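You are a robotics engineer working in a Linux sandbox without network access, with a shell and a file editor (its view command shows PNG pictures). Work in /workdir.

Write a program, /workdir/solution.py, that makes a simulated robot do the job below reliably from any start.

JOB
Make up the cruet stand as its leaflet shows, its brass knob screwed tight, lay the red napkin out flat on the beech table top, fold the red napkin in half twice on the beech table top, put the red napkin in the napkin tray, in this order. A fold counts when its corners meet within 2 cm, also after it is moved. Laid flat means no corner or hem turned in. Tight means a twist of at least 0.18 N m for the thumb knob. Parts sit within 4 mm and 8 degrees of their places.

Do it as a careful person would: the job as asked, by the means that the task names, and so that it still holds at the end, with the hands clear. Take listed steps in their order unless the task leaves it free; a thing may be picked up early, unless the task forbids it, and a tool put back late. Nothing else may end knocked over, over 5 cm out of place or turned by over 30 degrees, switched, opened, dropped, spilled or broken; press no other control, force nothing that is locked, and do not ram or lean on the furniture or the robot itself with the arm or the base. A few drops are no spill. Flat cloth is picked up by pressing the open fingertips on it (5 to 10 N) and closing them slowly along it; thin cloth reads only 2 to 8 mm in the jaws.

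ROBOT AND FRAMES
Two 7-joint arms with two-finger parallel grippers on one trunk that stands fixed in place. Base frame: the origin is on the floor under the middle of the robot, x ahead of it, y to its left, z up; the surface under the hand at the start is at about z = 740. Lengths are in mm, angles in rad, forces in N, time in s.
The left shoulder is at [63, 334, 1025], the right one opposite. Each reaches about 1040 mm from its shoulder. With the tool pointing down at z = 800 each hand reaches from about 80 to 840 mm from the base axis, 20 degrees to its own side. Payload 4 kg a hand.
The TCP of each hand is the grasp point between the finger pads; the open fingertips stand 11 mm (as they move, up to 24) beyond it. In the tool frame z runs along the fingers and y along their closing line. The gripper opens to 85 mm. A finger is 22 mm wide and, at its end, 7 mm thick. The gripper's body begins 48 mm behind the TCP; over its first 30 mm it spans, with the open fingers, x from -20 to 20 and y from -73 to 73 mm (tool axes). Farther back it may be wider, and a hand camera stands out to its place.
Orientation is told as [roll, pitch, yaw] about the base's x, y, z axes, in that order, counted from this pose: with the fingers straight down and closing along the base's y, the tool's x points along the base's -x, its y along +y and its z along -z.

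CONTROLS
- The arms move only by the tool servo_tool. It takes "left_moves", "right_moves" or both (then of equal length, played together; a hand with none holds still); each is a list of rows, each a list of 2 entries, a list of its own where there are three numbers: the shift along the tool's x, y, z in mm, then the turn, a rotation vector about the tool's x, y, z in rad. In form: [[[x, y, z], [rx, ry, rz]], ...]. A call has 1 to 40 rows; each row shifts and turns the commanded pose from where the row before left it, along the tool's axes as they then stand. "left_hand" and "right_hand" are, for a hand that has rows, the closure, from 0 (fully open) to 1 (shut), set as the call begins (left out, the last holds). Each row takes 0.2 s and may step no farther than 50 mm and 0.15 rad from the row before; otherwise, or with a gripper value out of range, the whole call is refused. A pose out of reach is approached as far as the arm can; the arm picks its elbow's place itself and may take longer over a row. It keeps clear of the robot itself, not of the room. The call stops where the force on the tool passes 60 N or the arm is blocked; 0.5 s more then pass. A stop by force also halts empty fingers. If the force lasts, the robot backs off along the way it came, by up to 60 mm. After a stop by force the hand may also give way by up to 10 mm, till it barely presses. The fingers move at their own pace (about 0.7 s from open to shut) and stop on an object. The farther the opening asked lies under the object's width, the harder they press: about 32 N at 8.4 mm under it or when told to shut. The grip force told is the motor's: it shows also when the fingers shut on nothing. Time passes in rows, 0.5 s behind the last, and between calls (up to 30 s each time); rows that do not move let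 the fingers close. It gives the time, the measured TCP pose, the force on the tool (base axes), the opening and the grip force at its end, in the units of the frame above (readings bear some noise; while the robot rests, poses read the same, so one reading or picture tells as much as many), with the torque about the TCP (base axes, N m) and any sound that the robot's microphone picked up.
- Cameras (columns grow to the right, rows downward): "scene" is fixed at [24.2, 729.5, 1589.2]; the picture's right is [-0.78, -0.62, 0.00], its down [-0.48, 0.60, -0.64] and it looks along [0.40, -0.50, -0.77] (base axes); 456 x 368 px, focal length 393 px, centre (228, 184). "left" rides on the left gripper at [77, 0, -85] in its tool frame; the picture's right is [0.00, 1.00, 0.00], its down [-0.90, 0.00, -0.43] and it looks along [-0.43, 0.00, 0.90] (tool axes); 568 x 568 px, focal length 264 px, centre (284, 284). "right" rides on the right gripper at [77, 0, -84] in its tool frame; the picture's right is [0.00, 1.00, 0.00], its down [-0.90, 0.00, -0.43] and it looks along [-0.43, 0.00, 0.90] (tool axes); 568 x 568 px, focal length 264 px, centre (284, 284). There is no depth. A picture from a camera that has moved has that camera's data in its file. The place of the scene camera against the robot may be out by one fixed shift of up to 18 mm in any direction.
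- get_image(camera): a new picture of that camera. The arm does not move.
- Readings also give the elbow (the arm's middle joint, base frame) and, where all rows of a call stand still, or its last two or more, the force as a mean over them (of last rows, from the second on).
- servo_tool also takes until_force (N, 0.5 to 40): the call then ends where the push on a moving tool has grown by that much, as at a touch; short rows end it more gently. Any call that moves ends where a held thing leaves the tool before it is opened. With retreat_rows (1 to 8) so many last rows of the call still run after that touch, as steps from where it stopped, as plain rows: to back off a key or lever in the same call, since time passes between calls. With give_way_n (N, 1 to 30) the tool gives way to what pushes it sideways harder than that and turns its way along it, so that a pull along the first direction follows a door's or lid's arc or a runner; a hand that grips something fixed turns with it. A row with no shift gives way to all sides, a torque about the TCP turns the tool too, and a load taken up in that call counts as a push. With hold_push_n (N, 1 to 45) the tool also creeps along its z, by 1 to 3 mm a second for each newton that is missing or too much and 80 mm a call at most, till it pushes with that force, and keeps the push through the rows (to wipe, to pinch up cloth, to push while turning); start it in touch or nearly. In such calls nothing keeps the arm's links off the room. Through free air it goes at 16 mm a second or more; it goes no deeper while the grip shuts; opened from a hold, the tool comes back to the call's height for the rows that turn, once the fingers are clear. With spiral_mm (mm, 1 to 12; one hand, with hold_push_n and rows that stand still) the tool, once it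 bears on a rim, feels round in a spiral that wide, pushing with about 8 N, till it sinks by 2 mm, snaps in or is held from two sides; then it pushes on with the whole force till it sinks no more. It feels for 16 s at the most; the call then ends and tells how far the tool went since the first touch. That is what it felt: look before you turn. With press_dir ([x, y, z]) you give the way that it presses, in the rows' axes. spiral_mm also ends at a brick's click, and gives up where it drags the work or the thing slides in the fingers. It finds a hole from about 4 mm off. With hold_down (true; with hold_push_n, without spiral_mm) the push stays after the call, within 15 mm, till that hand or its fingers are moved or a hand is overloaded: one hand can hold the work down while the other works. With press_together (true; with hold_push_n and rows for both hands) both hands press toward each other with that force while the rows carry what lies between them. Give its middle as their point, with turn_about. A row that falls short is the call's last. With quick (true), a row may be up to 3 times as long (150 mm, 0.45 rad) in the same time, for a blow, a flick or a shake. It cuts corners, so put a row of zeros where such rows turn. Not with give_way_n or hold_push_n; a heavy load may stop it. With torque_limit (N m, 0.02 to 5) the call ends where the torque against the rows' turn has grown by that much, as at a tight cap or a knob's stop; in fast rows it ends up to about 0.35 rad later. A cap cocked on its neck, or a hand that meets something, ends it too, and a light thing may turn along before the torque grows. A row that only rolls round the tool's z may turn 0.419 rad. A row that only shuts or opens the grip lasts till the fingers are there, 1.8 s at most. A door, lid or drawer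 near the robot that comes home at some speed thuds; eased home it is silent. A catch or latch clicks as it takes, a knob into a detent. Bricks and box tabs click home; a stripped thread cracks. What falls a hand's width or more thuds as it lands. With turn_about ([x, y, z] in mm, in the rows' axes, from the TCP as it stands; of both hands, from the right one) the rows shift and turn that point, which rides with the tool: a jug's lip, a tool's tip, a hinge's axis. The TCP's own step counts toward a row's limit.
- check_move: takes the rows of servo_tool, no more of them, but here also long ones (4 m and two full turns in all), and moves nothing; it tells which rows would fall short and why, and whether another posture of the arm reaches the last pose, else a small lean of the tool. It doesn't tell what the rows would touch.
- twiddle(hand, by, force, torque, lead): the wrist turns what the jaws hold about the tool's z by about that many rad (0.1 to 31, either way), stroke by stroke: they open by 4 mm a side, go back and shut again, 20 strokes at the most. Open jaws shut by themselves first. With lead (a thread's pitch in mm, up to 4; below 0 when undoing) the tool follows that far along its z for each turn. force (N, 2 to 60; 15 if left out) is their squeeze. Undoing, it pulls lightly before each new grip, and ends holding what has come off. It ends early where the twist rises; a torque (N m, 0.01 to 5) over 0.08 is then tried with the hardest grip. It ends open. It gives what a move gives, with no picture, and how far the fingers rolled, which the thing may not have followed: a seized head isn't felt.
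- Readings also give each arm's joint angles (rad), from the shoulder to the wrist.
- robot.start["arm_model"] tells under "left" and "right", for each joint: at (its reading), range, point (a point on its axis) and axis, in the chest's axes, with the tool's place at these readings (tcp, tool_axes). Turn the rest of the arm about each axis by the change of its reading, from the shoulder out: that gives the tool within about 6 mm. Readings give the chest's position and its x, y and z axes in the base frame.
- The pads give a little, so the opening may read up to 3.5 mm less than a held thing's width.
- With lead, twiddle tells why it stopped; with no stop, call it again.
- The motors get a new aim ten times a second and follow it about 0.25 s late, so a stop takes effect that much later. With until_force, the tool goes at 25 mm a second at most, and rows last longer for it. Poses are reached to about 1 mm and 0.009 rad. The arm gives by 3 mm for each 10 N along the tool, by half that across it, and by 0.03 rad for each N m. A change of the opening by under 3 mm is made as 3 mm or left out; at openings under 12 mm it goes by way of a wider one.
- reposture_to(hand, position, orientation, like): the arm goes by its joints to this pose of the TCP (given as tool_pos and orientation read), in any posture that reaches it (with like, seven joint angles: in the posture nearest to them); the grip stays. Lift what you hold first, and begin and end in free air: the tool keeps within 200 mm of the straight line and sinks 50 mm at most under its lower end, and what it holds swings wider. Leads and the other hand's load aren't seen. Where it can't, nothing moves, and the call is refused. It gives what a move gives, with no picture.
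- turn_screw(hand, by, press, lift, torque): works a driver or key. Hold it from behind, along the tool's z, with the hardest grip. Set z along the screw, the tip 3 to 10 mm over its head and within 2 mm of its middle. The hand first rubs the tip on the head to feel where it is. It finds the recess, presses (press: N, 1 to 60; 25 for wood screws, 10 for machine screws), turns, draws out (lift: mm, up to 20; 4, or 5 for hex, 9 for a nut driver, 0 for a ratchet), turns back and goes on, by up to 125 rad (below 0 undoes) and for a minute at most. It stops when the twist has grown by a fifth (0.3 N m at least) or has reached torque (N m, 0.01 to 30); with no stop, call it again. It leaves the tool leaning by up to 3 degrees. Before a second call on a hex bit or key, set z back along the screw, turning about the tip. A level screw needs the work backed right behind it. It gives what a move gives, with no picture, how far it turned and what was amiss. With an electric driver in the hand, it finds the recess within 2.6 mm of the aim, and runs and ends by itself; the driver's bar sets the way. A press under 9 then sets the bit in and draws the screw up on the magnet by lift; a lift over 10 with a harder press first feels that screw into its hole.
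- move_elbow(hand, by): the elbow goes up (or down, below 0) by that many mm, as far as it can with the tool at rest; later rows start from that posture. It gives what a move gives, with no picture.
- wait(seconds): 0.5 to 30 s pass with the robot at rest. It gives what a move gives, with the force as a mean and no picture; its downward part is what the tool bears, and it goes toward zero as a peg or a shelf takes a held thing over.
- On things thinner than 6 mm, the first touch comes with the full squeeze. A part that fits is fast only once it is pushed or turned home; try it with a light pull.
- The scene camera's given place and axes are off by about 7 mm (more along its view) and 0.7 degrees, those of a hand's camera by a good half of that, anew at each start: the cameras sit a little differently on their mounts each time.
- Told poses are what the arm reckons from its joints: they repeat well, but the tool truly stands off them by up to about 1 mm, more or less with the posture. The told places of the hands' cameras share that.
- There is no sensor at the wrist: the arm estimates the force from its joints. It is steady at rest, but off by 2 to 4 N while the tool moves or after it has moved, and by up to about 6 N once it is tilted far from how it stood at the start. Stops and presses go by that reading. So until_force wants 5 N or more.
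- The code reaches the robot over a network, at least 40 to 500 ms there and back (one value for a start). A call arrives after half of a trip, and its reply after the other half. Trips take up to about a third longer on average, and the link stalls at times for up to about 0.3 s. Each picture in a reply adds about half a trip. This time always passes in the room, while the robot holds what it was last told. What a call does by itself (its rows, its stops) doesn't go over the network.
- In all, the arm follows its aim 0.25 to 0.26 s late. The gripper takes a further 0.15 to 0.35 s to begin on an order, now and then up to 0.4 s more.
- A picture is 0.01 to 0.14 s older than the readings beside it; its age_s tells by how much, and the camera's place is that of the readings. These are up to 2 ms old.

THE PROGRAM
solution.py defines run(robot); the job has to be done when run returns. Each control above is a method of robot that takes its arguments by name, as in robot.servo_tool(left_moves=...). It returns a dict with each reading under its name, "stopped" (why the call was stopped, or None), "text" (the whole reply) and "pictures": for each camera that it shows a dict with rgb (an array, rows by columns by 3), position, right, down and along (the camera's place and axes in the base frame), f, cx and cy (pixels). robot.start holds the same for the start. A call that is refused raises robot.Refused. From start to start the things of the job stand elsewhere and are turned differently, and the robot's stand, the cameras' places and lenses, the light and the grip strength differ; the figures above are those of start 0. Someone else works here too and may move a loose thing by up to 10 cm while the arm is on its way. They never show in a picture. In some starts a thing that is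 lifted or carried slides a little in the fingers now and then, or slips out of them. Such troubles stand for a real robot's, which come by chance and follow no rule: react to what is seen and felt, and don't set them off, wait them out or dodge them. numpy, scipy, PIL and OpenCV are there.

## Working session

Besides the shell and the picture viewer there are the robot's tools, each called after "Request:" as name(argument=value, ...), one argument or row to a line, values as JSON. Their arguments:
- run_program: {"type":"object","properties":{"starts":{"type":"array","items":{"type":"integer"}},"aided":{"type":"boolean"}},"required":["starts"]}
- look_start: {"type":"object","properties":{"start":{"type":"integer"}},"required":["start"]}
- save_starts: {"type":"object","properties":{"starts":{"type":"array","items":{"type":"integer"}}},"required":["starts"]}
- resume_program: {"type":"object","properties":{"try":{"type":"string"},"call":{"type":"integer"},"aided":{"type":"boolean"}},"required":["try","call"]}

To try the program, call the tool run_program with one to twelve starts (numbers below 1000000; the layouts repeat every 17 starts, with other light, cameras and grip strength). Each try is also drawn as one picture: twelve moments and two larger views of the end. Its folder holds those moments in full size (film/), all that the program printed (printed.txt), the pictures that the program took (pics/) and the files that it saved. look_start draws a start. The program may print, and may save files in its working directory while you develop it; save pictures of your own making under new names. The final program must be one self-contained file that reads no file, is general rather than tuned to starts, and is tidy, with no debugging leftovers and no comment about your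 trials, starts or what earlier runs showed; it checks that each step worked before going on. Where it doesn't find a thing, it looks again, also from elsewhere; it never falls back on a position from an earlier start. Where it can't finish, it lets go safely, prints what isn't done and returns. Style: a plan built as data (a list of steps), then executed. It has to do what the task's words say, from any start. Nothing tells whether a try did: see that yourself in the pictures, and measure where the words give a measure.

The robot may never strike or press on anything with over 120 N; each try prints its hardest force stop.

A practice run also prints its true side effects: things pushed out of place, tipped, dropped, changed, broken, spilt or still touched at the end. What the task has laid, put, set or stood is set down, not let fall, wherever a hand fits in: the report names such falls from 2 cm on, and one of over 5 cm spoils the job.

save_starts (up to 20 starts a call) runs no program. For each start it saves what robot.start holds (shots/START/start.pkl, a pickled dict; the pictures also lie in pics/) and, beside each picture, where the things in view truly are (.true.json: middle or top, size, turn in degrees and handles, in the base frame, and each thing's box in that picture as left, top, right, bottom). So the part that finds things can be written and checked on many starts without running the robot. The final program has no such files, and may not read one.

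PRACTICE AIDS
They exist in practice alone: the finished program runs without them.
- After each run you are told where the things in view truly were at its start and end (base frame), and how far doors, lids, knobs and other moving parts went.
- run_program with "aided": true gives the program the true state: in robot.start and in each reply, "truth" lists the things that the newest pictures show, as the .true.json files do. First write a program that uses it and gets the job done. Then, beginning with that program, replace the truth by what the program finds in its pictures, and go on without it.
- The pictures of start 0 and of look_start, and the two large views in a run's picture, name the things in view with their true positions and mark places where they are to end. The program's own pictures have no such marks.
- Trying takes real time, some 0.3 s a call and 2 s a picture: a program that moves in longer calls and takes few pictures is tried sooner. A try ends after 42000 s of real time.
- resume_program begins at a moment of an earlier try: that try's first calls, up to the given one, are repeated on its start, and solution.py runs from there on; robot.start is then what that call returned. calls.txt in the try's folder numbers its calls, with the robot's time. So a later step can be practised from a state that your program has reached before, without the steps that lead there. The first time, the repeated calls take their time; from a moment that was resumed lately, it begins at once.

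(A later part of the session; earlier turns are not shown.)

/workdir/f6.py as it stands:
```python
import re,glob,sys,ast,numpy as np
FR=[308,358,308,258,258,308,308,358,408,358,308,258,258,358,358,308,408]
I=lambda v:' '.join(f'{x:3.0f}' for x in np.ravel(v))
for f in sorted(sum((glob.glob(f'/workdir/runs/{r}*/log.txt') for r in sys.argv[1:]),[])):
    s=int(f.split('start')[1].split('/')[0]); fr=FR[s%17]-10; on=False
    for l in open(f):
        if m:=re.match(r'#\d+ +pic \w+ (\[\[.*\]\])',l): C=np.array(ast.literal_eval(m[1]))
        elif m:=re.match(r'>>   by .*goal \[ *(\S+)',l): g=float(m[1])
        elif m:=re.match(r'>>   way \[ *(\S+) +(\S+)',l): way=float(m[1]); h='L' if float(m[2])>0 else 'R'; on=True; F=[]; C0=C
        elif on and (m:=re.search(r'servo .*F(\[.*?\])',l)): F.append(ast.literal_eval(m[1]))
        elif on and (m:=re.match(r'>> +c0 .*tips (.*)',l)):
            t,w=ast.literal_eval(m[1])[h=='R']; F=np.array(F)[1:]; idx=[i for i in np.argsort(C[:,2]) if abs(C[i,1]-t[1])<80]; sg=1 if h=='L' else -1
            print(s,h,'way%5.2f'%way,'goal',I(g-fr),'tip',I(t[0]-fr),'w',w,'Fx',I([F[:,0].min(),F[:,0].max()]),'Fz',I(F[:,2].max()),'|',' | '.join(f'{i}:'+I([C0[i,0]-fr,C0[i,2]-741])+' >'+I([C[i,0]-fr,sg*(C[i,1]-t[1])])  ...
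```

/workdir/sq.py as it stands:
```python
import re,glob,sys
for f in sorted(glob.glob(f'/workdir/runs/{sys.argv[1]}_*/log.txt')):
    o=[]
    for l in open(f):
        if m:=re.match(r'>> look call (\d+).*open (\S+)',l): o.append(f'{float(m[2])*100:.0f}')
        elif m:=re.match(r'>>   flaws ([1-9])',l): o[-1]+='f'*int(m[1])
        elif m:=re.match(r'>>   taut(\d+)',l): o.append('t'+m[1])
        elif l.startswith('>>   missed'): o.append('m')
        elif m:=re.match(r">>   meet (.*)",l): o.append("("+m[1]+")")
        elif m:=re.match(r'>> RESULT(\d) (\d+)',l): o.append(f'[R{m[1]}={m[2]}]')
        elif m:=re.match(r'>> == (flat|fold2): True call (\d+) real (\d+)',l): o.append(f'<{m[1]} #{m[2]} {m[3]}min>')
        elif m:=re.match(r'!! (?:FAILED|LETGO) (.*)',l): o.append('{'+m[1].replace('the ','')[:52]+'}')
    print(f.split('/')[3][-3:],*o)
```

Request:
run_program(
  starts=[171,173,174,175,176,180,164,182,183,184,185,186],
  aided=true,
)

```text
start 171: the program ran to its end; ended at 1995 s after 907 calls; force stops 0; side effects: tt napkin is still touched; picture: runs/183_start171/film.png
truly, at the start (base frame, mm): cruet stand middle [659.0, 187.0, 803.0], turned -142.0 degrees; handle post middle [492.0, 449.0, 796.0], turned -94.0 degrees; salt shaker middle [414.0, 209.0, 778.0], turned 176.0 degrees; pepper shaker middle [530.0, 344.0, 778.0], turned -1.0 degrees; sesame oil cruet middle [402.0, 363.0, 784.0], turned -102.0 degrees; rice vinegar cruet middle [408.0, 119.0, 784.0], turned 19.0 degrees; thumb knob middle [589.0, 456.0, 751.0], turned 152.0 degrees; red napkin middle [741.0, -240.0, 770.0], its own corners [[677.0, -126.0, 759.0], [661.0, -313.0, 756.0], [822.0, -345.0, 757.0], [815.0, -165.0, 757.0]], 33% lying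 open; beech table top top [698.0, 50.0, 740.0], turned -90.0 degrees; napkin tray top [508.0, -270.0, 745.0], turned -90.0 degrees; napkin tray middle [508.0, -270.0, 754.0], turned -90.0 degrees; peg board middle [462.0, 451.0, 755.0], turned -94.0 degrees; leaflet middle [898.0, 199.0, 873.0], turned -91.0 degrees; linen basket middle [740.0, -241.0, 758.0], turned -89.0 degrees
truly, at the end (base frame, mm): cruet stand middle [661.0, 445.0, 803.0], turned -142.0 degrees; handle post middle [661.0, 445.0, 810.0], turned -97.0 degrees; salt shaker middle [667.0, 498.0, 790.0], turned 71.0 degrees; pepper shaker middle [606.0, 452.0, 790.0], turned -8.0 degrees; sesame oil cruet middle [715.0, 438.0, 796.0], turned 85.0 degrees; rice vinegar cruet middle [654.0, 390.0, 796.0], turned 102.0 degrees; thumb knob middle [661.0, 445.0, 865.0], turned 120.0 degrees; red napkin middle [344.0, 51.0, 840.0], its own corners [[344.0, 207.0, 682.0], [347.0, -51.0, 726.0], [307.0, -74.0, 946.0], [310.0, 168.0, 941.0]], 18% lying open; beech table top top [698.0, 50.0, 740.0], turned -90.0 degrees; napkin tray top [508.0, -270.0, 745.0], turned -90.0 degrees; napkin tray middle [508.0, -270.0, 754.0], turned -90.0 degrees; peg board middle [462.0, 451.0, 755.0], turned -94.0 degrees
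Trouble with 'check the second fold': the corners of the napkin do not meet

start 173: the program ran to its end; ended at 1888 s after 941 calls; force stops 0; side effects: none; picture: runs/183_start173/film.png
truly, at the start (base frame, mm): cruet stand middle [580.0, 233.0, 803.0], turned 65.0 degrees; handle post middle [446.0, 401.0, 796.0], turned -91.0 degrees; salt shaker middle [618.0, 411.0, 778.0], turned 162.0 degrees; pepper shaker middle [351.0, 205.0, 778.0], turned 147.0 degrees; sesame oil cruet middle [357.0, 575.0, 784.0], turned 18.0 degrees; rice vinegar cruet middle [540.0, 532.0, 784.0], turned 27.0 degrees; thumb knob middle [414.0, 284.0, 751.0], turned 123.0 degrees; red napkin middle [733.0, -199.0, 770.0], its own corners [[739.0, -69.0, 759.0], [627.0, -219.0, 756.0], [747.0, -331.0, 757.0], [835.0, -174.0, 757.0]], 32% lying open; beech table top top [598.0, 100.0, 740.0], turned -90.0 degrees; napkin tray top [408.0, -220.0, 745.0], turned -90.0 degrees; peg board middle [416.0, 402.0, 755.0], turned -91.0 degrees; napkin tray middle [408.0, -220.0, 754.0], turned -90.0 degrees; leaflet middle [807.0, 312.0, 873.0], turned -86.0 degrees; linen basket middle [732.0, -199.0, 758.0], turned -121.0 degrees
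truly, at the end (base frame, mm): cruet stand middle [582.0, 495.0, 803.0], turned 64.0 degrees; handle post middle [582.0, 495.0, 810.0], turned -99.0 degrees; salt shaker middle [601.0, 443.0, 790.0], turned -85.0 degrees; pepper shaker middle [634.0, 513.0, 790.0], turned -17.0 degrees; sesame oil cruet middle [530.0, 477.0, 796.0], turned 71.0 degrees; rice vinegar cruet middle [563.0, 548.0, 796.0], turned -47.0 degrees; thumb knob middle [582.0, 495.0, 865.0], turned 104.0 degrees; red napkin middle [409.0, -230.0, 749.0], its own corners [[322.0, -295.0, 750.0], [328.0, -291.0, 751.0], [324.0, -291.0, 746.0], [321.0, -293.0, 750.0]], 27% lying open; beech table top top [598.0, 100.0, 740.0], turned -90.0 degrees; napkin tray top [408.0, -220.0, 745.0], turned -90.0 degrees; peg board middle [416.0, 401.0, 755.0], turned -91.0 degrees; splash collar middle [373.0, -515.0, 753.0], turned -90.0 degrees; napkin tray middle [408.0, -220.0, 754.0], turned -90.0 degrees; enamel pot middle [548.0, -635.0, 781.0], turned -90.0 degrees; leaflet middle [807.0, 312.0, 873.0], turned -86.0 degrees
Trouble with 'fold the napkin in half': the fingers did not take the corners cleanly
Trouble with 'fold the napkin in half': the fingers took too much or too little of the corners
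Trouble with 'check the first fold': the corners of the napkin do not meet
All steps are done.

start 174: the program ran to its end; ended at 1995 s after 997 calls; force stops 0; side effects: tt napkin is still touched; picture: runs/183_start174/film.png
truly, at the start (base frame, mm): cruet stand middle [565.0, 253.0, 803.0], turned -69.0 degrees; handle post middle [419.0, 491.0, 796.0], turned -93.0 degrees; salt shaker middle [400.0, 207.0, 778.0], turned 45.0 degrees; pepper shaker middle [279.0, 488.0, 778.0], turned 118.0 degrees; sesame oil cruet middle [468.0, 397.0, 784.0], turned -160.0 degrees; rice vinegar cruet middle [373.0, 306.0, 784.0], turned 91.0 degrees; thumb knob middle [346.0, 537.0, 756.0], turned 165.0 degrees; red napkin middle [661.0, -243.0, 770.0], its own corners [[610.0, -124.0, 759.0], [573.0, -307.0, 756.0], [730.0, -357.0, 757.0], [742.0, -178.0, 757.0]], 32% lying open; beech table top top [598.0, 50.0, 740.0], turned -90.0 degrees; napkin tray top [408.0, -270.0, 745.0], turned -90.0 degrees; linen basket middle [659.0, -244.0, 758.0], turned -95.0 degrees; napkin tray middle [408.0, -270.0, 754.0], turned -90.0 degrees; peg board middle [389.0, 492.0, 755.0], turned -93.0 degrees; leaflet middle [800.0, 292.0, 873.0], turned -86.0 degrees
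truly, at the end (base frame, mm): cruet stand middle [570.0, 445.0, 803.0], turned -69.0 degrees; handle post middle [571.0, 445.0, 810.0], turned -99.0 degrees; salt shaker middle [519.0, 466.0, 790.0], turned 30.0 degrees; pepper shaker middle [548.0, 394.0, 790.0], turned -166.0 degrees; sesame oil cruet middle [593.0, 496.0, 796.0], turned 87.0 degrees; rice vinegar cruet middle [621.0, 422.0, 796.0], turned -134.0 degrees; thumb knob middle [570.0, 445.0, 865.0], turned 153.0 degrees; red napkin middle [265.0, 80.0, 783.0], its own corners [[326.0, -46.0, 886.0], [256.0, -71.0, 649.0], [228.0, 221.0, 639.0], [320.0, 192.0, 883.0]], 24% lying open; beech table top top [598.0, 50.0, 740.0], turned -90.0 degrees; napkin tray top [408.0, -270.0, 745.0], turned -90.0 degrees; napkin tray middle [408.0, -270.0, 754.0], turned -90.0 degrees; peg board middle [389.0, 492.0, 755.0], turned -93.0 degrees; linen basket middle [659.0, -243.0, 758.0], turned -95.0 degrees
Trouble with 'check the first fold': the napkin does not lie folded
All steps are done.

start 175: the program ran to its end; ended at 2181 s after 1080 calls; force stops 0; side effects: tt napkin is still touched; picture: runs/183_start175/film.png
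truly, at the start (base frame, mm): cruet stand middle [660.0, 368.0, 803.0], turned 120.0 degrees; handle post middle [409.0, 408.0, 796.0], turned -94.0 degrees; salt shaker middle [703.0, 171.0, 778.0], turned -126.0 degrees; pepper shaker middle [574.0, 91.0, 778.0], turned 171.0 degrees; sesame oil cruet middle [377.0, 173.0, 784.0], turned -54.0 degrees; rice vinegar cruet middle [369.0, 282.0, 784.0], turned -117.0 degrees; thumb knob middle [306.0, 410.0, 751.0], turned -31.0 degrees; red napkin middle [753.0, -267.0, 770.0], its own corners [[737.0, -138.0, 759.0], [651.0, -304.0, 756.0], [788.0, -395.0, 757.0], [850.0, -227.0, 757.0]], 32% lying open; beech table top top [648.0, 0.0, 740.0], turned -90.0 degrees; napkin tray top [458.0, -320.0, 745.0], turned -90.0 degrees; napkin tray middle [458.0, -320.0, 754.0], turned -90.0 degrees; peg board middle [379.0, 410.0, 755.0], turned -94.0 degrees; brass thumb nut middle [483.0, 781.0, 748.0], turned -90.0 degrees; brass thumb nut middle [483.0, 839.0, 748.0], turned -90.0 degrees
truly, at the end (base frame, mm): cruet stand middle [660.0, 395.0, 803.0], turned 120.0 degrees; salt shaker middle [714.0, 381.0, 790.0], turned 39.0 degrees; sesame oil cruet middle [646.0, 342.0, 796.0], turned 14.0 degrees; red napkin middle [504.0, 99.0, 973.0], its own corners [[461.0, -41.0, 1063.0], [462.0, 189.0, 1076.0], [458.0, 232.0, 863.0], [528.0, -33.0, 814.0]], 19% lying open; beech table top top [648.0, 0.0, 740.0], turned -90.0 degrees; napkin tray top [458.0, -320.0, 745.0], turned -90.0 degrees; peg board middle [379.0, 410.0, 755.0], turned -95.0 degrees
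Trouble with 'start the knob on the thread': the thumb knob has turned in the fingers
Trouble with 'check the napkin in the tray': the corners of the napkin do not meet
Trouble with 'lay the napkin out flat': the right hand cannot reach [352. 155. 799.]

start 176: the program ran to its end; ended at 1779 s after 975 calls; force stops 0; side effects: none; picture: runs/183_start176/film.png
truly, at the start (base frame, mm): cruet stand middle [614.0, 238.0, 803.0], turned -89.0 degrees; handle post middle [415.0, 352.0, 796.0], turned -95.0 degrees; salt shaker middle [335.0, 126.0, 778.0], turned -148.0 degrees; pepper shaker middle [453.0, 258.0, 778.0], turned 80.0 degrees; sesame oil cruet middle [471.0, 168.0, 784.0], turned 32.0 degrees; rice vinegar cruet middle [530.0, 38.0, 784.0], turned -152.0 degrees; thumb knob middle [401.0, 398.0, 751.0], turned -5.0 degrees; red napkin middle [812.0, -315.0, 770.0], its own corners [[823.0, -186.0, 759.0], [705.0, -331.0, 756.0], [821.0, -448.0, 757.0], [915.0, -295.0, 757.0]], 32% lying open; beech table top top [648.0, -50.0, 740.0], turned -90.0 degrees; napkin tray top [458.0, -370.0, 745.0], turned -90.0 degrees; napkin tray middle [458.0, -370.0, 754.0], turned -90.0 degrees; peg board middle [385.0, 355.0, 755.0], turned -95.0 degrees
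truly, at the end (base frame, mm): cruet stand middle [612.0, 345.0, 803.0], turned -91.0 degrees; handle post middle [613.0, 344.0, 810.0], turned -83.0 degrees; salt shaker middle [574.0, 385.0, 790.0], turned 128.0 degrees; pepper shaker middle [573.0, 306.0, 790.0], turned 124.0 degrees; sesame oil cruet middle [652.0, 384.0, 796.0], turned -104.0 degrees; rice vinegar cruet middle [651.0, 305.0, 796.0], turned -32.0 degrees; thumb knob middle [612.0, 345.0, 865.0], turned -18.0 degrees; red napkin middle [453.0, -376.0, 750.0], its own corners [[372.0, -439.0, 761.0], [374.0, -439.0, 762.0], [369.0, -435.0, 768.0], [376.0, -437.0, 745.0]], 27% lying open; beech table top top [648.0, -50.0, 740.0], turned -90.0 degrees; napkin tray top [458.0, -370.0, 745.0], turned -90.0 degrees; napkin tray middle [458.0, -370.0, 754.0], turned -90.0 degrees; peg board middle [386.0, 355.0, 755.0], turned -95.0 degrees; splash collar middle [423.0, -665.0, 753.0], turned -90.0 degrees
Trouble with 'start the knob on the thread': the thumb knob is no longer where it was
All steps are done.
Trouble with 'lay the napkin out flat': the right hand cannot reach [353.  95. 799.]
All steps are done.

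start 180: the program ran to its end; ended at 1078 s after 359 calls; force stops 0; side effects: none; picture: runs/183_start180/film.png
truly, at the start (base frame, mm): cruet stand middle [633.0, 317.0, 803.0], turned -4.0 degrees; handle post middle [464.0, 329.0, 796.0], turned -92.0 degrees; salt shaker middle [339.0, 191.0, 778.0], turned -53.0 degrees; pepper shaker middle [556.0, 151.0, 778.0], turned -170.0 degrees; sesame oil cruet middle [529.0, 69.0, 784.0], turned -12.0 degrees; rice vinegar cruet middle [448.0, 1.0, 784.0], turned 9.0 degrees; thumb knob middle [353.0, 390.0, 751.0], turned -68.0 degrees; red napkin middle [722.0, -320.0, 770.0], its own corners [[682.0, -197.0, 759.0], [629.0, -376.0, 756.0], [782.0, -439.0, 757.0], [809.0, -262.0, 757.0]], 32% lying open; beech table top top [648.0, -50.0, 740.0], turned -90.0 degrees; napkin tray top [458.0, -370.0, 745.0], turned -90.0 degrees; napkin tray middle [458.0, -370.0, 754.0], turned -90.0 degrees; peg board middle [434.0, 330.0, 755.0], turned -92.0 degrees; linen basket middle [721.0, -321.0, 758.0], turned -100.0 degrees; leaflet middle [869.0, 173.0, 873.0], turned -87.0 degrees
truly, at the end (base frame, mm): cruet stand middle [631.0, 342.0, 803.0], turned -10.0 degrees; handle post middle [631.0, 342.0, 810.0], turned -88.0 degrees; salt shaker middle [586.0, 310.0, 790.0], turned -18.0 degrees; pepper shaker middle [663.0, 297.0, 790.0], turned -41.0 degrees; sesame oil cruet middle [599.0, 386.0, 796.0], turned -84.0 degrees; rice vinegar cruet middle [676.0, 374.0, 796.0], turned -137.0 degrees; thumb knob middle [631.0, 342.0, 865.0], turned -45.0 degrees; red napkin middle [722.0, -320.0, 770.0], its own corners [[682.0, -197.0, 759.0], [629.0, -376.0, 756.0], [782.0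, -439.0, 757.0], [809.0, -262.0, 757.0]], 32% lying open; napkin tray top [458.0, -370.0, 745.0], turned -90.0 degrees; peg board middle [433.0, 330.0, 755.0], turned -92.0 degrees; leaflet middle [869.0, 173.0, 873.0], turned -87.0 degrees; napkin tray middle [458.0, -370.0, 754.0], turned -90.0 degrees; linen basket middle [721.0, -321.0, 758.0], turned -100.0 degrees; splash collar middle [423.0, -665.0, 753.0], turned -90.0 degrees
Trouble with 'make room on the beech top': stopped in row 3 (left hand): the held thing left the tool; the commanded pose is now the measured one
Trouble with 'make room on the beech top': something is in the way of the left hand
Trouble with 'make room on the beech top': something is in the way of the left hand
Trouble with 'make room on the beech top': something is in the way of the left hand
Trouble with 'make room on the beech top': something is in the way of the left hand
Trouble with 'make room on the beech top': something is in the way of the left hand
Not done: make room on the beech top; make sure the knob is tight; check the cruet stand; find the tray and the basket; lay the napkin out flat; fold the napkin in half; check the first fold; fold the napkin in half again; check the second fold; put the napkin in the tray; check the napkin in the tray; draw the hand clear

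start 164: the program ran to its end; ended at 1999 s after 1122 calls; force stops 0; side effects: tt napkin is still touched; picture: runs/183_start164/film.png
truly, at the start (base frame, mm): cruet stand middle [611.0, 259.0, 803.0], turned -75.0 degrees; handle post middle [358.0, 446.0, 796.0], turned -90.0 degrees; salt shaker middle [397.0, 312.0, 778.0], turned -30.0 degrees; pepper shaker middle [563.0, 85.0, 778.0], turned 154.0 degrees; sesame oil cruet middle [321.0, 279.0, 784.0], turned -99.0 degrees; rice vinegar cruet middle [333.0, 134.0, 784.0], turned 38.0 degrees; thumb knob middle [450.0, 394.0, 751.0], turned -83.0 degrees; red napkin middle [721.0, -228.0, 770.0], its own corners [[686.0, -103.0, 759.0], [625.0, -281.0, 756.0], [775.0, -350.0, 757.0], [810.0, -174.0, 757.0]], 32% lying open; beech table top top [598.0, 0.0, 740.0], turned -90.0 degrees; napkin tray top [408.0, -320.0, 745.0], turned -90.0 degrees; napkin tray middle [408.0, -320.0, 754.0], turned -90.0 degrees; linen basket middle [719.0, -229.0, 758.0], turned -102.0 degrees; peg board middle [328.0, 446.0, 755.0], turned -90.0 degrees; leaflet middle [827.0, 230.0, 873.0], turned -90.0 degrees
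truly, at the end (base frame, mm): cruet stand middle [614.0, 389.0, 803.0], turned -75.0 degrees; handle post middle [614.0, 389.0, 810.0], turned -98.0 degrees; salt shaker middle [566.0, 416.0, 790.0], turned -37.0 degrees; pepper shaker middle [585.0, 341.0, 790.0], turned -154.0 degrees; sesame oil cruet middle [642.0, 437.0, 796.0], turned 124.0 degrees; rice vinegar cruet middle [662.0, 361.0, 796.0], turned -179.0 degrees; thumb knob middle [614.0, 389.0, 865.0], turned -119.0 degrees; red napkin middle [343.0, 96.0, 750.0], its own corners [[272.0, 56.0, 798.0], [276.0, 11.0, 741.0], [284.0, 0.0, 741.0], [275.0, 57.0, 796.0]], 27% lying open; beech table top top [598.0, 0.0, 740.0], turned -90.0 degrees; napkin tray top [408.0, -320.0, 745.0], turned -90.0 degrees; napkin tray middle [408.0, -320.0, 754.0], turned -90.0 degrees; peg board middle [328.0, 446.0, 755.0], turned -90.0 degrees; splash collar middle [373.0, -615.0, 753.0], turned -90.0 degrees; linen basket middle [719.0, -228.0, 758.0], turned -103.0 degrees
Trouble with 'check the first fold': the corners of the napkin do not meet
Trouble with 'fold the napkin in half': the fingers took too much or too little of the corners
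Trouble with 'check the napkin in the tray': the corners of the napkin do not meet

start 182: the program ran to its end; ended at 2097 s after 941 calls; force stops 0; side effects: tt napkin is still touched; picture: runs/183_start182/film.png
truly, at the start (base frame, mm): cruet stand middle [590.0, 251.0, 803.0], turned -155.0 degrees; handle post middle [467.0, 420.0, 796.0], turned -74.0 degrees; salt shaker middle [394.0, 246.0, 778.0], turned 158.0 degrees; pepper shaker middle [336.0, 480.0, 778.0], turned 87.0 degrees; sesame oil cruet middle [319.0, 317.0, 784.0], turned 26.0 degrees; rice vinegar cruet middle [383.0, 64.0, 784.0], turned -24.0 degrees; thumb knob middle [335.0, 191.0, 751.0], turned 137.0 degrees; red napkin middle [719.0, -308.0, 770.0], its own corners [[713.0, -179.0, 759.0], [615.0, -338.0, 756.0], [746.0, -439.0, 757.0], [819.0, -275.0, 757.0]], 32% lying open; beech table top top [598.0, 0.0, 740.0], turned -90.0 degrees; napkin tray top [408.0, -320.0, 745.0], turned -90.0 degrees; napkin tray middle [408.0, -320.0, 754.0], turned -90.0 degrees; peg board middle [438.0, 412.0, 755.0], turned -74.0 degrees; linen basket middle [718.0, -309.0, 758.0], turned -115.0 degrees; leaflet middle [816.0, 255.0, 873.0], turned -95.0 degrees
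truly, at the end (base frame, mm): cruet stand middle [591.0, 354.0, 803.0], turned -141.0 degrees; handle post middle [591.0, 353.0, 810.0], turned -47.0 degrees; salt shaker middle [596.0, 408.0, 790.0], turned 59.0 degrees; pepper shaker middle [535.0, 359.0, 790.0], turned 72.0 degrees; sesame oil cruet middle [646.0, 347.0, 796.0], turned -163.0 degrees; rice vinegar cruet middle [585.0, 298.0, 796.0], turned 66.0 degrees; thumb knob middle [591.0, 354.0, 865.0], turned 135.0 degrees; red napkin middle [408.0, -331.0, 752.0], its own corners [[321.0, -401.0, 746.0], [339.0, -407.0, 746.0], [331.0, -403.0, 746.0], [324.0, -381.0, 750.0]], 25% lying open; beech table top top [598.0, 0.0, 740.0], turned -90.0 degrees; napkin tray top [408.0, -320.0, 745.0], turned -90.0 degrees; napkin tray middle [408.0, -320.0, 754.0], turned -90.0 degrees; peg board middle [438.0, 412.0, 755.0], turned -74.0 degrees; splash collar middle [373.0, -615.0, 753.0], turned -90.0 degrees; linen basket middle [718.0, -309.0, 758.0], turned -115.0 degrees; leaflet middle [816.0, 255.0, 873.0], turned -95.0 degrees
Trouble with 'fold the napkin in half': the fingers did not take the corners cleanly
Trouble with 'fold the napkin in half': the fingers took too much or too little of the corners
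Trouble with 'check the first fold': the corners of the napkin do not meet
Trouble with 'check the napkin in the tray': the corners of the napkin do not meet

start 183: the program ran to its end; ended at 719 s after 288 calls; force stops 0; side effects: none; picture: runs/183_start183/film.png
truly, at the start (base frame, mm): cruet stand middle [671.0, 417.0, 803.0], turned 101.0 degrees; handle post middle [466.0, 494.0, 796.0], turned -102.0 degrees; salt shaker middle [585.0, 541.0, 778.0], turned -48.0 degrees; pepper shaker middle [565.0, 174.0, 778.0], turned 53.0 degrees; sesame oil cruet middle [415.0, 179.0, 784.0], turned 151.0 degrees; rice vinegar cruet middle [404.0, 423.0, 784.0], turned 0.0 degrees; thumb knob middle [404.0, 589.0, 751.0], turned 107.0 degrees; red napkin middle [766.0, -114.0, 770.0], its own corners [[735.0, 12.0, 759.0], [669.0, -163.0, 756.0], [816.0, -238.0, 757.0], [857.0, -63.0, 757.0]], 32% lying open; beech table top top [698.0, 100.0, 740.0], turned -90.0 degrees; napkin tray top [508.0, -220.0, 745.0], turned -90.0 degrees; napkin tray middle [508.0, -220.0, 754.0], turned -90.0 degrees; peg board middle [436.0, 500.0, 755.0], turned -102.0 degrees; linen basket middle [764.0, -115.0, 758.0], turned -104.0 degrees
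truly, at the end (base frame, mm): cruet stand middle [673.0, 491.0, 803.0], turned 107.0 degrees; handle post middle [672.0, 491.0, 810.0], turned -111.0 degrees; salt shaker middle [721.0, 466.0, 790.0], turned 104.0 degrees; pepper shaker middle [699.0, 541.0, 790.0], turned -65.0 degrees; sesame oil cruet middle [647.0, 442.0, 796.0], turned -144.0 degrees; rice vinegar cruet middle [624.0, 517.0, 796.0], turned -23.0 degrees; thumb knob middle [673.0, 491.0, 865.0], turned 86.0 degrees; red napkin middle [766.0, -114.0, 770.0], its own corners [[735.0, 12.0, 759.0], [669.0, -163.0, 756.0], [816.0, -238.0, 757.0], [857.0, -63.0, 757.0]], 32% lying open; beech table top top [698.0, 100.0, 740.0], turned -90.0 degrees; napkin tray top [508.0, -220.0, 745.0], turned -90.0 degrees; leaflet middle [921.0, 282.0, 873.0], turned -86.0 degrees; peg board middle [436.0, 500.0, 755.0], turned -102.0 degrees; splash collar middle [473.0, -515.0, 753.0], turned -90.0 degrees; napkin tray middle [508.0, -220.0, 754.0], turned -90.0 degrees; enamel pot middle [648.0, -635.0, 781.0], turned -90.0 degrees; pot ring middle [463.0, -680.0, 747.0], turned -90.0 degrees
Trouble with 'make room on the beech top': stopped in row 8 (left hand): the held thing left the tool; the commanded pose is now the measured one
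Trouble with 'make room on the beech top': the cruet stand is not between the fingers
Trouble with 'make room on the beech top': the cruet stand is not between the fingers
Trouble with 'make room on the beech top': the cruet stand is not between the fingers
Trouble with 'make room on the beech top': the cruet stand is not between the fingers
Trouble with 'make room on the beech top': the cruet stand is not between the fingers
Not done: make room on the beech top; make sure the knob is tight; check the cruet stand; find the tray and the basket; lay the napkin out flat; fold the napkin in half; check the first fold; fold the napkin in half again; check the second fold; put the napkin in the tray; check the napkin in the tray; draw the hand clear

start 184: the program ran to its end; ended at 2051 s after 986 calls; force stops 0; side effects: tt napkin is still touched; picture: runs/183_start184/film.png
truly, at the start (base frame, mm): cruet stand middle [667.0, 110.0, 803.0], turned -113.0 degrees; handle post middle [538.0, 392.0, 796.0], turned -74.0 degrees; salt shaker middle [517.0, 266.0, 778.0], turned 53.0 degrees; pepper shaker middle [479.0, 37.0, 778.0], turned 44.0 degrees; sesame oil cruet middle [444.0, 277.0, 784.0], turned -143.0 degrees; rice vinegar cruet middle [600.0, 284.0, 784.0], turned 17.0 degrees; thumb knob middle [612.0, 341.0, 751.0], turned -60.0 degrees; red napkin middle [798.0, -372.0, 770.0], its own corners [[808.0, -242.0, 759.0], [691.0, -388.0, 756.0], [808.0, -504.0, 757.0], [901.0, -351.0, 757.0]], 32% lying open; beech table top top [698.0, -50.0, 740.0], turned -90.0 degrees; napkin tray top [508.0, -370.0, 745.0], turned -90.0 degrees; napkin tray middle [508.0, -370.0, 754.0], turned -90.0 degrees; peg board middle [509.0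, 383.0, 755.0], turned -74.0 degrees; linen basket middle [797.0, -372.0, 758.0], turned -122.0 degrees
truly, at the end (base frame, mm): cruet stand middle [670.0, 345.0, 803.0], turned -115.0 degrees; handle post middle [670.0, 346.0, 810.0], turned -75.0 degrees; salt shaker middle [650.0, 398.0, 790.0], turned -29.0 degrees; pepper shaker middle [618.0, 325.0, 790.0], turned 61.0 degrees; sesame oil cruet middle [722.0, 364.0, 796.0], turned 50.0 degrees; rice vinegar cruet middle [689.0, 293.0, 796.0], turned 122.0 degrees; thumb knob middle [670.0, 345.0, 865.0], turned -34.0 degrees; red napkin middle [363.0, 28.0, 788.0], its own corners [[359.0, 189.0, 637.0], [418.0, 147.0, 885.0], [422.0, -88.0, 885.0], [353.0, -114.0, 649.0]], 25% lying open; beech table top top [698.0, -50.0, 740.0], turned -90.0 degrees; peg board middle [509.0, 383.0, 755.0], turned -74.0 degrees; napkin tray middle [508.0, -370.0, 754.0], turned -90.0 degrees
Trouble with 'put the post over the rod': the handle post has turned in the fingers
Trouble with 'check the second fold': the corners of the napkin do not meet
Trouble with 'lay the napkin out flat': the napkin is not in the right hand

start 185: the program ran to its end; ended at 1869 s after 898 calls; force stops 0; side effects: tt napkin is still touched; picture: runs/183_start185/film.png
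truly, at the start (base frame, mm): cruet stand middle [669.0, 289.0, 803.0], turned 38.0 degrees; handle post middle [435.0, 493.0, 796.0], turned -93.0 degrees; salt shaker middle [427.0, 377.0, 778.0], turned -131.0 degrees; pepper shaker middle [499.0, 169.0, 778.0], turned 22.0 degrees; sesame oil cruet middle [603.0, 469.0, 784.0], turned -74.0 degrees; rice vinegar cruet middle [436.0, 311.0, 784.0], turned -118.0 degrees; thumb knob middle [355.0, 541.0, 751.0], turned 91.0 degrees; red napkin middle [724.0, -161.0, 770.0], its own corners [[630.0, -71.0, 759.0], [669.0, -254.0, 756.0], [833.0, -237.0, 757.0], [773.0, -68.0, 757.0]], 31% lying open; beech table top top [648.0, 50.0, 740.0], turned -90.0 degrees; napkin tray top [458.0, -270.0, 745.0], turned -90.0 degrees; napkin tray middle [458.0, -270.0, 754.0], turned -90.0 degrees; linen basket middle [723.0, -162.0, 758.0], turned -72.0 degrees; peg board middle [405.0, 495.0, 755.0], turned -94.0 degrees
truly, at the end (base frame, mm): cruet stand middle [673.0, 445.0, 803.0], turned 38.0 degrees; handle post middle [672.0, 445.0, 810.0], turned -97.0 degrees; salt shaker middle [666.0, 391.0, 790.0], turned -41.0 degrees; pepper shaker middle [727.0, 439.0, 790.0], turned -165.0 degrees; sesame oil cruet middle [617.0, 452.0, 796.0], turned -89.0 degrees; rice vinegar cruet middle [679.0, 501.0, 796.0], turned 99.0 degrees; thumb knob middle [673.0, 445.0, 865.0], turned 127.0 degrees; red napkin middle [641.0, 125.0, 952.0], its own corners [[611.0, 29.0, 989.0], [627.0, 288.0, 990.0], [586.0, 155.0, 962.0], [597.0, 19.0, 944.0]], 22% lying open; beech table top top [648.0, 50.0, 740.0], turned -90.0 degrees; napkin tray top [458.0, -270.0, 745.0], turned -90.0 degrees; leaflet middle [882.0, 300.0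, 873.0], turned -90.0 degrees; linen basket middle [722.0, -162.0, 758.0], turned -72.0 degrees; peg board middle [405.0, 495.0, 755.0], turned -94.0 degrees; napkin tray middle [458.0, -270.0, 754.0], turned -90.0 degrees
All steps are done.
Trouble with 'lay the napkin out flat': the right hand cannot reach [354. 220. 799.]

start 186: the program ran to its end; ended at 2025 s after 1086 calls; force stops 0; side effects: tt napkin is still touched; picture: runs/183_start186/film.png
truly, at the start (base frame, mm): cruet stand middle [702.0, 248.0, 803.0], turned -81.0 degrees; handle post middle [561.0, 331.0, 796.0], turned -88.0 degrees; salt shaker middle [431.0, 136.0, 778.0], turned -94.0 degrees; pepper shaker middle [549.0, 237.0, 778.0], turned -71.0 degrees; sesame oil cruet middle [449.0, 38.0, 784.0], turned 39.0 degrees; rice vinegar cruet middle [577.0, 98.0, 784.0], turned 77.0 degrees; thumb knob middle [634.0, 85.0, 751.0], turned -90.0 degrees; red napkin middle [793.0, -384.0, 770.0], its own corners [[738.0, -266.0, 759.0], [707.0, -451.0, 756.0], [866.0, -495.0, 757.0], [872.0, -316.0, 757.0]], 31% lying open; napkin tray top [558.0, -420.0, 745.0], turned -90.0 degrees; napkin tray middle [558.0, -420.0, 754.0], turned -90.0 degrees; linen basket middle [791.0, -385.0, 758.0], turned -93.0 degrees; peg board middle [531.0, 330.0, 755.0], turned -88.0 degrees
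truly, at the end (base frame, mm): cruet stand middle [701.0, 294.0, 803.0], turned -81.0 degrees; handle post middle [702.0, 295.0, 810.0], turned -84.0 degrees; salt shaker middle [656.0, 328.0, 790.0], turned -154.0 degrees; pepper shaker middle [669.0, 250.0, 790.0], turned -26.0 degrees; sesame oil cruet middle [734.0, 339.0, 796.0], turned -89.0 degrees; rice vinegar cruet middle [746.0, 262.0, 796.0], turned -140.0 degrees; thumb knob middle [701.0, 294.0, 865.0], turned -86.0 degrees; red napkin middle [713.0, 0.0, 745.0], its own corners [[702.0, -137.0, 741.0], [632.0, 126.0, 747.0], [615.0, 136.0, 741.0], [717.0, -140.0, 740.0]], 38% lying open; beech table top top [748.0, -100.0, 740.0], turned -90.0 degrees; napkin tray top [558.0, -420.0, 745.0], turned -90.0 degrees; leaflet middle [945.0, 17.0, 873.0], turned -82.0 degrees; linen basket middle [791.0, -385.0, 758.0], turned -93.0 degrees; peg board middle [531.0, 330.0, 755.0], turned -88.0 degrees; napkin tray middle [558.0, -420.0, 754.0], turned -90.0 degrees
Trouble with 'start the knob on the thread': the knob missed the rod
Trouble with 'start the knob on the thread': the thumb knob is no longer where it was
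All steps are done.
Trouble with 'fold the napkin in half': the fingers did not take the corners cleanly
Trouble with 'check the first fold': the corners of the napkin do not meet
```

```bash
cd /workdir; python3 sq.py 183; python3 f6.py 183 | grep ' R ' | cut -c1-200
```

```text
164 32 m m 37 t321 58 t228 98 <flat #382 19min> t230 [R1=29] (29 23 99) {check first fold 434 corners of napkin do not meet } 52 t256 50 t309 32 t283 42 t266 64 m t209 91f t231 98 <flat #670 39min> t247 {fold napkin in half 704 fingers took too much or too} 99 <flat #716 41min> t231 [R1=7] (1 13 97) (1 9 95) <fold2 #826 49min> [R2=6] (8 9 97) [R3=19] (19 18 95) {check napkin in tray 878 corners of napkin do not me} 25 30 m m 32 t232 81 t228 99 <flat #1018 61min> t230 [R1=14] (4 3 95) (14 9 99)
171 33 39 t316 52 t231 96 <flat #377 20min> t230 [R1=9] (1 2 98) (6 12 85) <fold2 #490 27min> [R2=21] (20 11 83) {check second fold 500 corners of napkin do not meet } 25 m m 27 32 t161 70 t319 47 t326 48 t315 49 t223 83 t228 96f t229 99f t229 85 t228 99 <flat #888 65min> t228
173 32 50 t300 57 t231 95f t231 97f t231 81 t227 96 <flat #499 28min> {fold napkin in half 515 fingers did not take corners} 94f m t215 99 <flat #574 33min> t247 {fold napkin in half 610 fingers took too much or too} 97 <flat #624 36min> t229 [R1=20] (21 46 32) {check first fold 679 corners of napkin do not meet } 48 m t236 99f t232 99 <flat #775 48min> t231 [R1=14] (3 3 98) (8 8 98) <fold2 #885 56min> [R2=7] (3 5 99) [R3=7] (2 9 100) {END draw the}
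174 32 46 t302 59 m t317 52 m t231 96 <flat #441 24min> t231 [R1=129] {check first fold 490 napkin does not lie folded } 55 t247 99 <flat #540 29min> t232 [R1=10] (1 5 98) (2 10 100) <fold2 #651 38min> [R2=11] (1 5 99) [R3=13] (16 10 99) {DONE} 25 m 31 m m 22 16 17 26 t297 43 t345 51 t208 65 t228 84 t230
175 {start knob on thread 67 thumb knob has turned in fin} 32 51 t324 59 m t289 63 t229 94f t229 97f t228 98f t229 98f t229 98f t229 99f t228 99f t228 87 t228 100 <flat #782 46min> t229 [R1=6] (4 8 98) (4 13 65) <fold2 #894 54min> [R2=9] (1 5 99) [R3=23] (19 17 99) {check napkin in tray 945 corners of napkin do not me} 28 m {lay napkin out flat 977 right hand cannot reach [352} 27 m m 26 29 33
176 {start knob on thread 63 thumb knob is no longer wher} 32 53 m t303 61 t213 95f t229 100 <flat #470 22min> m t231 [R1=5] (2 5 99) (3 12 94) <fold2 #586 28min> [R2=20] (12 11 100) [R3=23] (12 12 98) {DONE} 25 {lay napkin out flat 657 right hand cannot reach [353} 29 32 t231 38 m t298 55 t228 95 <flat #813 47min> t229 [R1=9] (1 7 98) (1 5 94) <fold2 #922 54min> [R2=10] (3 8 98) [R3=24] (10 9 98) {END draw the}
180 {make room on beech top 311 stopped in row 3 (left ha} {make room on beech top 320 something is in way of le} {make room on beech top 328 something is in way of le} {make room on beech top 336 something is in way of le} {make room on beech top 344 something is in way of le} {make room on beech top 352 something is in way of le} {END make roo}
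182 32 m 38 t324 59 t240 77 t231 91 t230 100 <flat #456 29min> {fold napkin in half 476 fingers did not take corners} 96f t231 99 <flat #523 34min> t244 {fold napkin in half 556 fingers took too much or too} 95f t230 99 <flat #606 41min> t230 [R1=28] (2 3 100) (35 22 93) {check first fold 661 corners of napkin do not meet } 52 t283 80 t228 96 <flat #752 55min> t229 [R1=8] (2 7 99) (2 11 98) <fold2 #862 62min> [R2=8] (4 16 99) [R3=20] (1 23 99) {check napkin in tray 917 corners of napkin do not me} 26
183 {make room on beech top 242 stopped in row 8 (left ha} {make room on beech top 251 cruet stand is not betwee} {make room on beech top 259 cruet stand is not betwee} {make room on beech top 267 cruet stand is not betwee} {make room on beech top 275 cruet stand is not betwee} {make room on beech top 283 cruet stand is not betwee} {END make roo}
184 {put post over rod 37 handle post has turned in finge} 32 50 t351 64 t216 97 <flat #410 21min> t229 [R1=12] (3 3 98) (13 8 99) <fold2 #524 27min> [R2=21] (23 14 99) {check second fold 533 corners of napkin do not meet } 27 m m {lay napkin out flat 562 napkin is not in right hand } 26 23 27 34 t196 38 t199 43 t195 63 t227 84 t227 87 t228 87 t282 70 t230 98f t231 99f t231
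185 31 47 t307 58 t229 97 <flat #387 20min> t229 [R1=8] (0 0 98) (3 4 100) <fold2 #495 26min> [R2=10] (1 10 99) [R3=14] (2 16 100) {DONE} 25 {lay napkin out flat 569 right hand cannot reach [354} 28 25 m 34 t249 38 m t234 45 m m t291 43 t243 37 t244 34 t223 42 t231
186 {start knob on thread 70 knob missed rod } {start knob on thread 112 thumb knob is no longer whe} 31 53 t358 44 t231 47 t366 46 t373 51 t230 69 m t212 96 <flat #618 35min> t229 [R1=12] (2 5 99) (12 12 90) <fold2 #730 42min> [R2=13] (10 16 99) [R3=18] (0 6 100) {DONE} 26 30 28 m 36 t278 57 t261 98 <flat #935 57min> {fold napkin in half 953 fingers did not take corners} 97 <flat #967 58min> t230 [R1=12] (0 3 98) (12 31 99) {check first fold 1023 corners of napkin do not meet } 48 m t266 42
164 R way-0.15 goal -35 tip -18 w 3.2 Fx   0   1 Fz   1 | 3:-21 -14 >-22  14 | 0:-28  -8 >-31  12 | 1:-27  -8 >-29  13 | 2:-23 -13 >-25  15
173 R way-0.10 goal -32 tip -17 w 3.2 Fx   0   1 Fz   2 | 2:-24 -18 >-28  14 | 3:-30 -12 >-31  16 | 1:-25  -6 >-25  18 | 0:-29 -11 >-30  19
174 R way-0.10 goal -34 tip -18 w 2.9 Fx  -2  -1 Fz   3 | 3:-21  -8 >-20  14 | 2:-26  -7 >-26  13 | 1:-21  -2 >-20  19 | 0:-31  -4 >-29  19
175 R way-0.10 goal -32 tip -16 w 3.2 Fx  -2   0 Fz   2 | 2:-27 -21 >-32  16 | 1:-22 -11 >-22  21 | 0:-37 -15 >-43  19 | 3:-25  -9 >-28  23
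176 R way-0.10 goal -34 tip -18 w 3.2 Fx  -2   0 Fz   3 | 0:-30   1 >-29  15 | 2:-17   0 >-14  19 | 3:-10  -1 > -7  21 | 1:-21   1 >-19  22
176 R way-0.10 goal -34 tip -18 w 2.8 Fx  -1   0 Fz   3 | 3:-16 -21 >-12  10 | 0:-21  -9 >-22  22 | 1:-18  -7 >-18  23 | 2:-27   0 >-25  24
182 R way-0.15 goal -34 tip -19 w 3.7 Fx   0   0 Fz   2 | 2:-24 -14 >-26  19 | 3:-22  -3 >-29  18 | 1:-21  -8 >-21  22 | 0:-29 -12 >-28  30
185 R way-0.10 goal -32 tip -18 w 3.5 Fx  -1   2 Fz   6 | 1:-27 -14 >-30  14 | 2:-25 -16 >-26  17 | 3:-22  -2 >-22  15 | 0:-27 -12 >-29  18
186 R way-0.20 goal -33 tip -16 w 3.2 Fx   1   2 Fz   2 | 1:-26  -8 >-27  17 | 3:-17 -10 >-16  21 | 0:-28  -9 >-26  19 | 2:-25  -3 >-24  19
```

```bash
cd /workdir && for s in 180 183; do awk '/STEP make room/{c++} c>=1&&c<=2' runs/183_start$s/log.txt | cut -c1-210 | sed 's/ q\[[^]]*\]//'; done
```

```text
== STEP make room on the beech top 306
#307 987.2 servo L1 [631.8, 317.5, 920.5] [-0.0, 0.0, -0.01] F[0, -1, 0] w43.9 g0.0  [2s] 
#308 990.6 servo L3 [632.2, 317.1, 876.3] [-0.0, 0.0, -0.01] F[0, 0, 1] w43.9 g0.0  [2s] 
#309 992.2 servo L1 [632.1, 317.5, 876.8] [0.0, 0.0, -0.0] F[-1, 1, 1] w27.7 g24.0  [2s] 
#310 993.7 servo L3 [631.4, 317.3, 882.1] [-0.0, 0.0, -0.0] F[-1, -1, -11] w27.4 g23.3  [3s] 
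#311 995.8 servo L3 [633.4, 347.0, 903.8] [-0.0, -0.01, -0.0] F[1, 0, 0] w0.0 g20.1 stopped in row 3 (left hand): the held thing left the tool; the commanded p [4s] 
!! FAILED make room on the beech top 311 stopped in row 3 (left hand): the held thing left the tool; the commanded pose is now the measured one 
#312 997.3 servo L3 [632.8, 346.8, 899.3] [-0.0, -0.01, -0.0] F[1, 0, 1] w0.0 g19.4  [2s] 
#313 998.9 servo L1 [633.3, 346.6, 899.5] [-0.0, -0.01, -0.0] F[1, 0, 1] w44.3 g0.1  [2s] 
#314 1000.2 servo L2 [633.0, 347.0, 949.9] [-0.0, -0.01, -0.0] F[1, 0, 1] w44.3 g0.1  [1s] 
#315 1001.4 servo L1 [633.2, 346.8, 949.4] [-0.0, -0.01, -0.0] F[1, 0, 1] w44.3 g0.1  [1s] 
#316 1010.2 servo L40 [633.1, 347.3, 948.6] [-0.0, 0.0, 0.74] F[0, -1, 2] w85.3 g0.0  [5s] 
#317 1011.3 servo L1 [633.3, 347.0, 949.9] [-0.0, 0.0, 0.59] F[-1, 0, 1] w85.3 g0.0  [1s] 
>> == make room on the beech top: False call 317 real 16 min
== STEP make room on the beech top 317
#318 1013.4 servo L5 [631.9, 316.9, 920.8] [0.0, -0.0, -0.02] F[0, 0, 2] w43.9 g0.1  [1s] 
#319 1015.8 servo L3 [632.3, 317.1, 897.2] [0.0, -0.0, -0.01] F[-2, 0, 2] w44.3 g0.2 stopped in row 3 (left hand): the force on the tool changed by as much as w [3s] 
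#320 1017.3 servo L2 [632.7, 316.9, 897.2] [0.0, -0.0, -0.01] F[-2, -1, 3] w44.3 g0.4 stopped in row 2 (left hand): the force on the tool changed by as much as w [3s] 
!! FAILED make room on the beech top 320 something is in the way of the left hand 
#321 1018.8 servo L3 [632.7, 317.0, 897.3] [0.0, -0.0, -0.01] F[-1, -1, 2] w44.3 g0.1  [2s] 
#322 1020.3 servo L1 [632.6, 316.9, 896.0] [0.0, -0.0, -0.01] F[0, -1, 0] w58.3 g0.1  [2s] 
#323 1021.8 servo L2 [632.4, 317.2, 950.0] [-0.0, 0.0, -0.01] F[0, 0, 1] w58.3 g0.0  [1s] 
#324 1022.9 servo L1 [632.6, 317.1, 949.5] [-0.0, 0.0, -0.01] F[0, 0, 1] w58.3 g0.1  [1s] 
#325 1024.8 servo L5 [632.2, 317.9, 949.4] [-0.0, 0.0, 0.6] F[1, 0, 0] w85.3 g0.1  [1s] 
>> == make room on the beech top: False call 325 real 16 min
== STEP make room on the beech top 237
#238 631.8 servo L2 [669.5, 414.8, 921.3] [0.0, 0.0, 0.19] F[-1, -1, 0] w44.0 g0.0  [2s] 
#239 634.3 servo L3 [669.3, 414.5, 877.5] [0.0, 0.0, 0.19] F[-2, 0, 0] w44.0 g0.1  [2s] 
#240 635.6 servo L1 [669.3, 414.6, 877.6] [0.0, 0.0, 0.19] F[-2, 0, 0] w27.7 g20.9  [2s] 
#241 637.0 servo L3 [668.3, 414.2, 883.0] [0.0, 0.01, 0.19] F[-2, 0, -12] w27.7 g21.0  [2s] 
#242 639.9 servo L8 [672.3, 493.3, 903.0] [0.0, -0.01, 0.19] F[-2, 0, 0] w0.0 g16.8 stopped in row 8 (left hand): the held thing left the tool; the commanded p [5s] 
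!! FAILED make room on the beech top 242 stopped in row 8 (left hand): the held thing left the tool; the commanded pose is now the measured one 
#243 641.3 servo L3 [672.3, 493.6, 899.4] [0.01, -0.0, 0.19] F[-1, 1, 1] w0.0 g17.3  [2s] 
#244 642.8 servo L1 [672.0, 493.4, 898.4] [0.01, -0.0, 0.19] F[-1, 0, 0] w44.5 g0.2  [2s] 
#245 643.9 servo L2 [672.1, 493.3, 950.3] [0.01, -0.0, 0.19] F[-2, -2, -1] w44.5 g0.1  [1s] 
#246 644.9 servo L1 [672.2, 493.2, 949.8] [0.01, -0.0, 0.19] F[-1, -2, -1] w44.5 g0.1  [1s] 
#247 653.6 servo L40 [672.1, 493.4, 949.4] [-0.0, 0.0, 1.01] F[-1, 0, -1] w85.1 g0.0  [6s] 
#248 655.0 servo L3 [672.1, 493.3, 949.6] [-0.0, 0.0, 0.6] F[-1, 0, -1] w85.1 g0.0  [1s] 
>> == make room on the beech top: False call 248 real 11 min
== STEP make room on the beech top 248
#249 656.9 servo L3 [668.7, 413.7, 920.7] [0.0, 0.0, 0.19] F[0, -2, -1] w44.5 g0.0  [1s] 
#250 659.5 servo L3 [669.1, 413.9, 876.3] [0.0, 0.0, 0.19] F[-1, -1, 1] w44.0 g0.0  [2s] 
#251 661.1 servo L1 [669.1, 414.0, 876.4] [0.0, 0.0, 0.19] F[-1, -1, 1] w0.0 g17.2  [1s] 
!! FAILED make room on the beech top 251 the cruet stand is not between the fingers 
#252 662.4 servo L3 [669.1, 414.0, 876.3] [0.0, 0.0, 0.19] F[-1, -1, 1] w0.0 g17.2  [1s] 
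#253 663.9 servo L1 [669.1, 414.0, 876.4] [0.0, 0.0, 0.19] F[-1, -1, 1] w44.0 g0.1  [1s] 
#254 665.2 servo L2 [669.1, 413.6, 949.8] [0.0, 0.0, 0.19] F[-1, 0, 0] w44.0 g0.1  [1s] 
#255 666.1 servo L1 [669.1, 413.6, 949.2] [0.0, 0.0, 0.19] F[-1, 0, -1] w44.0 g0.0  [1s] 
#256 667.9 servo L3 [669.1, 413.8, 949.9] [-0.01, 0.0, 0.6] F[0, 0, -2] w85.1 g0.1  [1s] 
>> == make room on the beech top: False call 256 real 11 min
```

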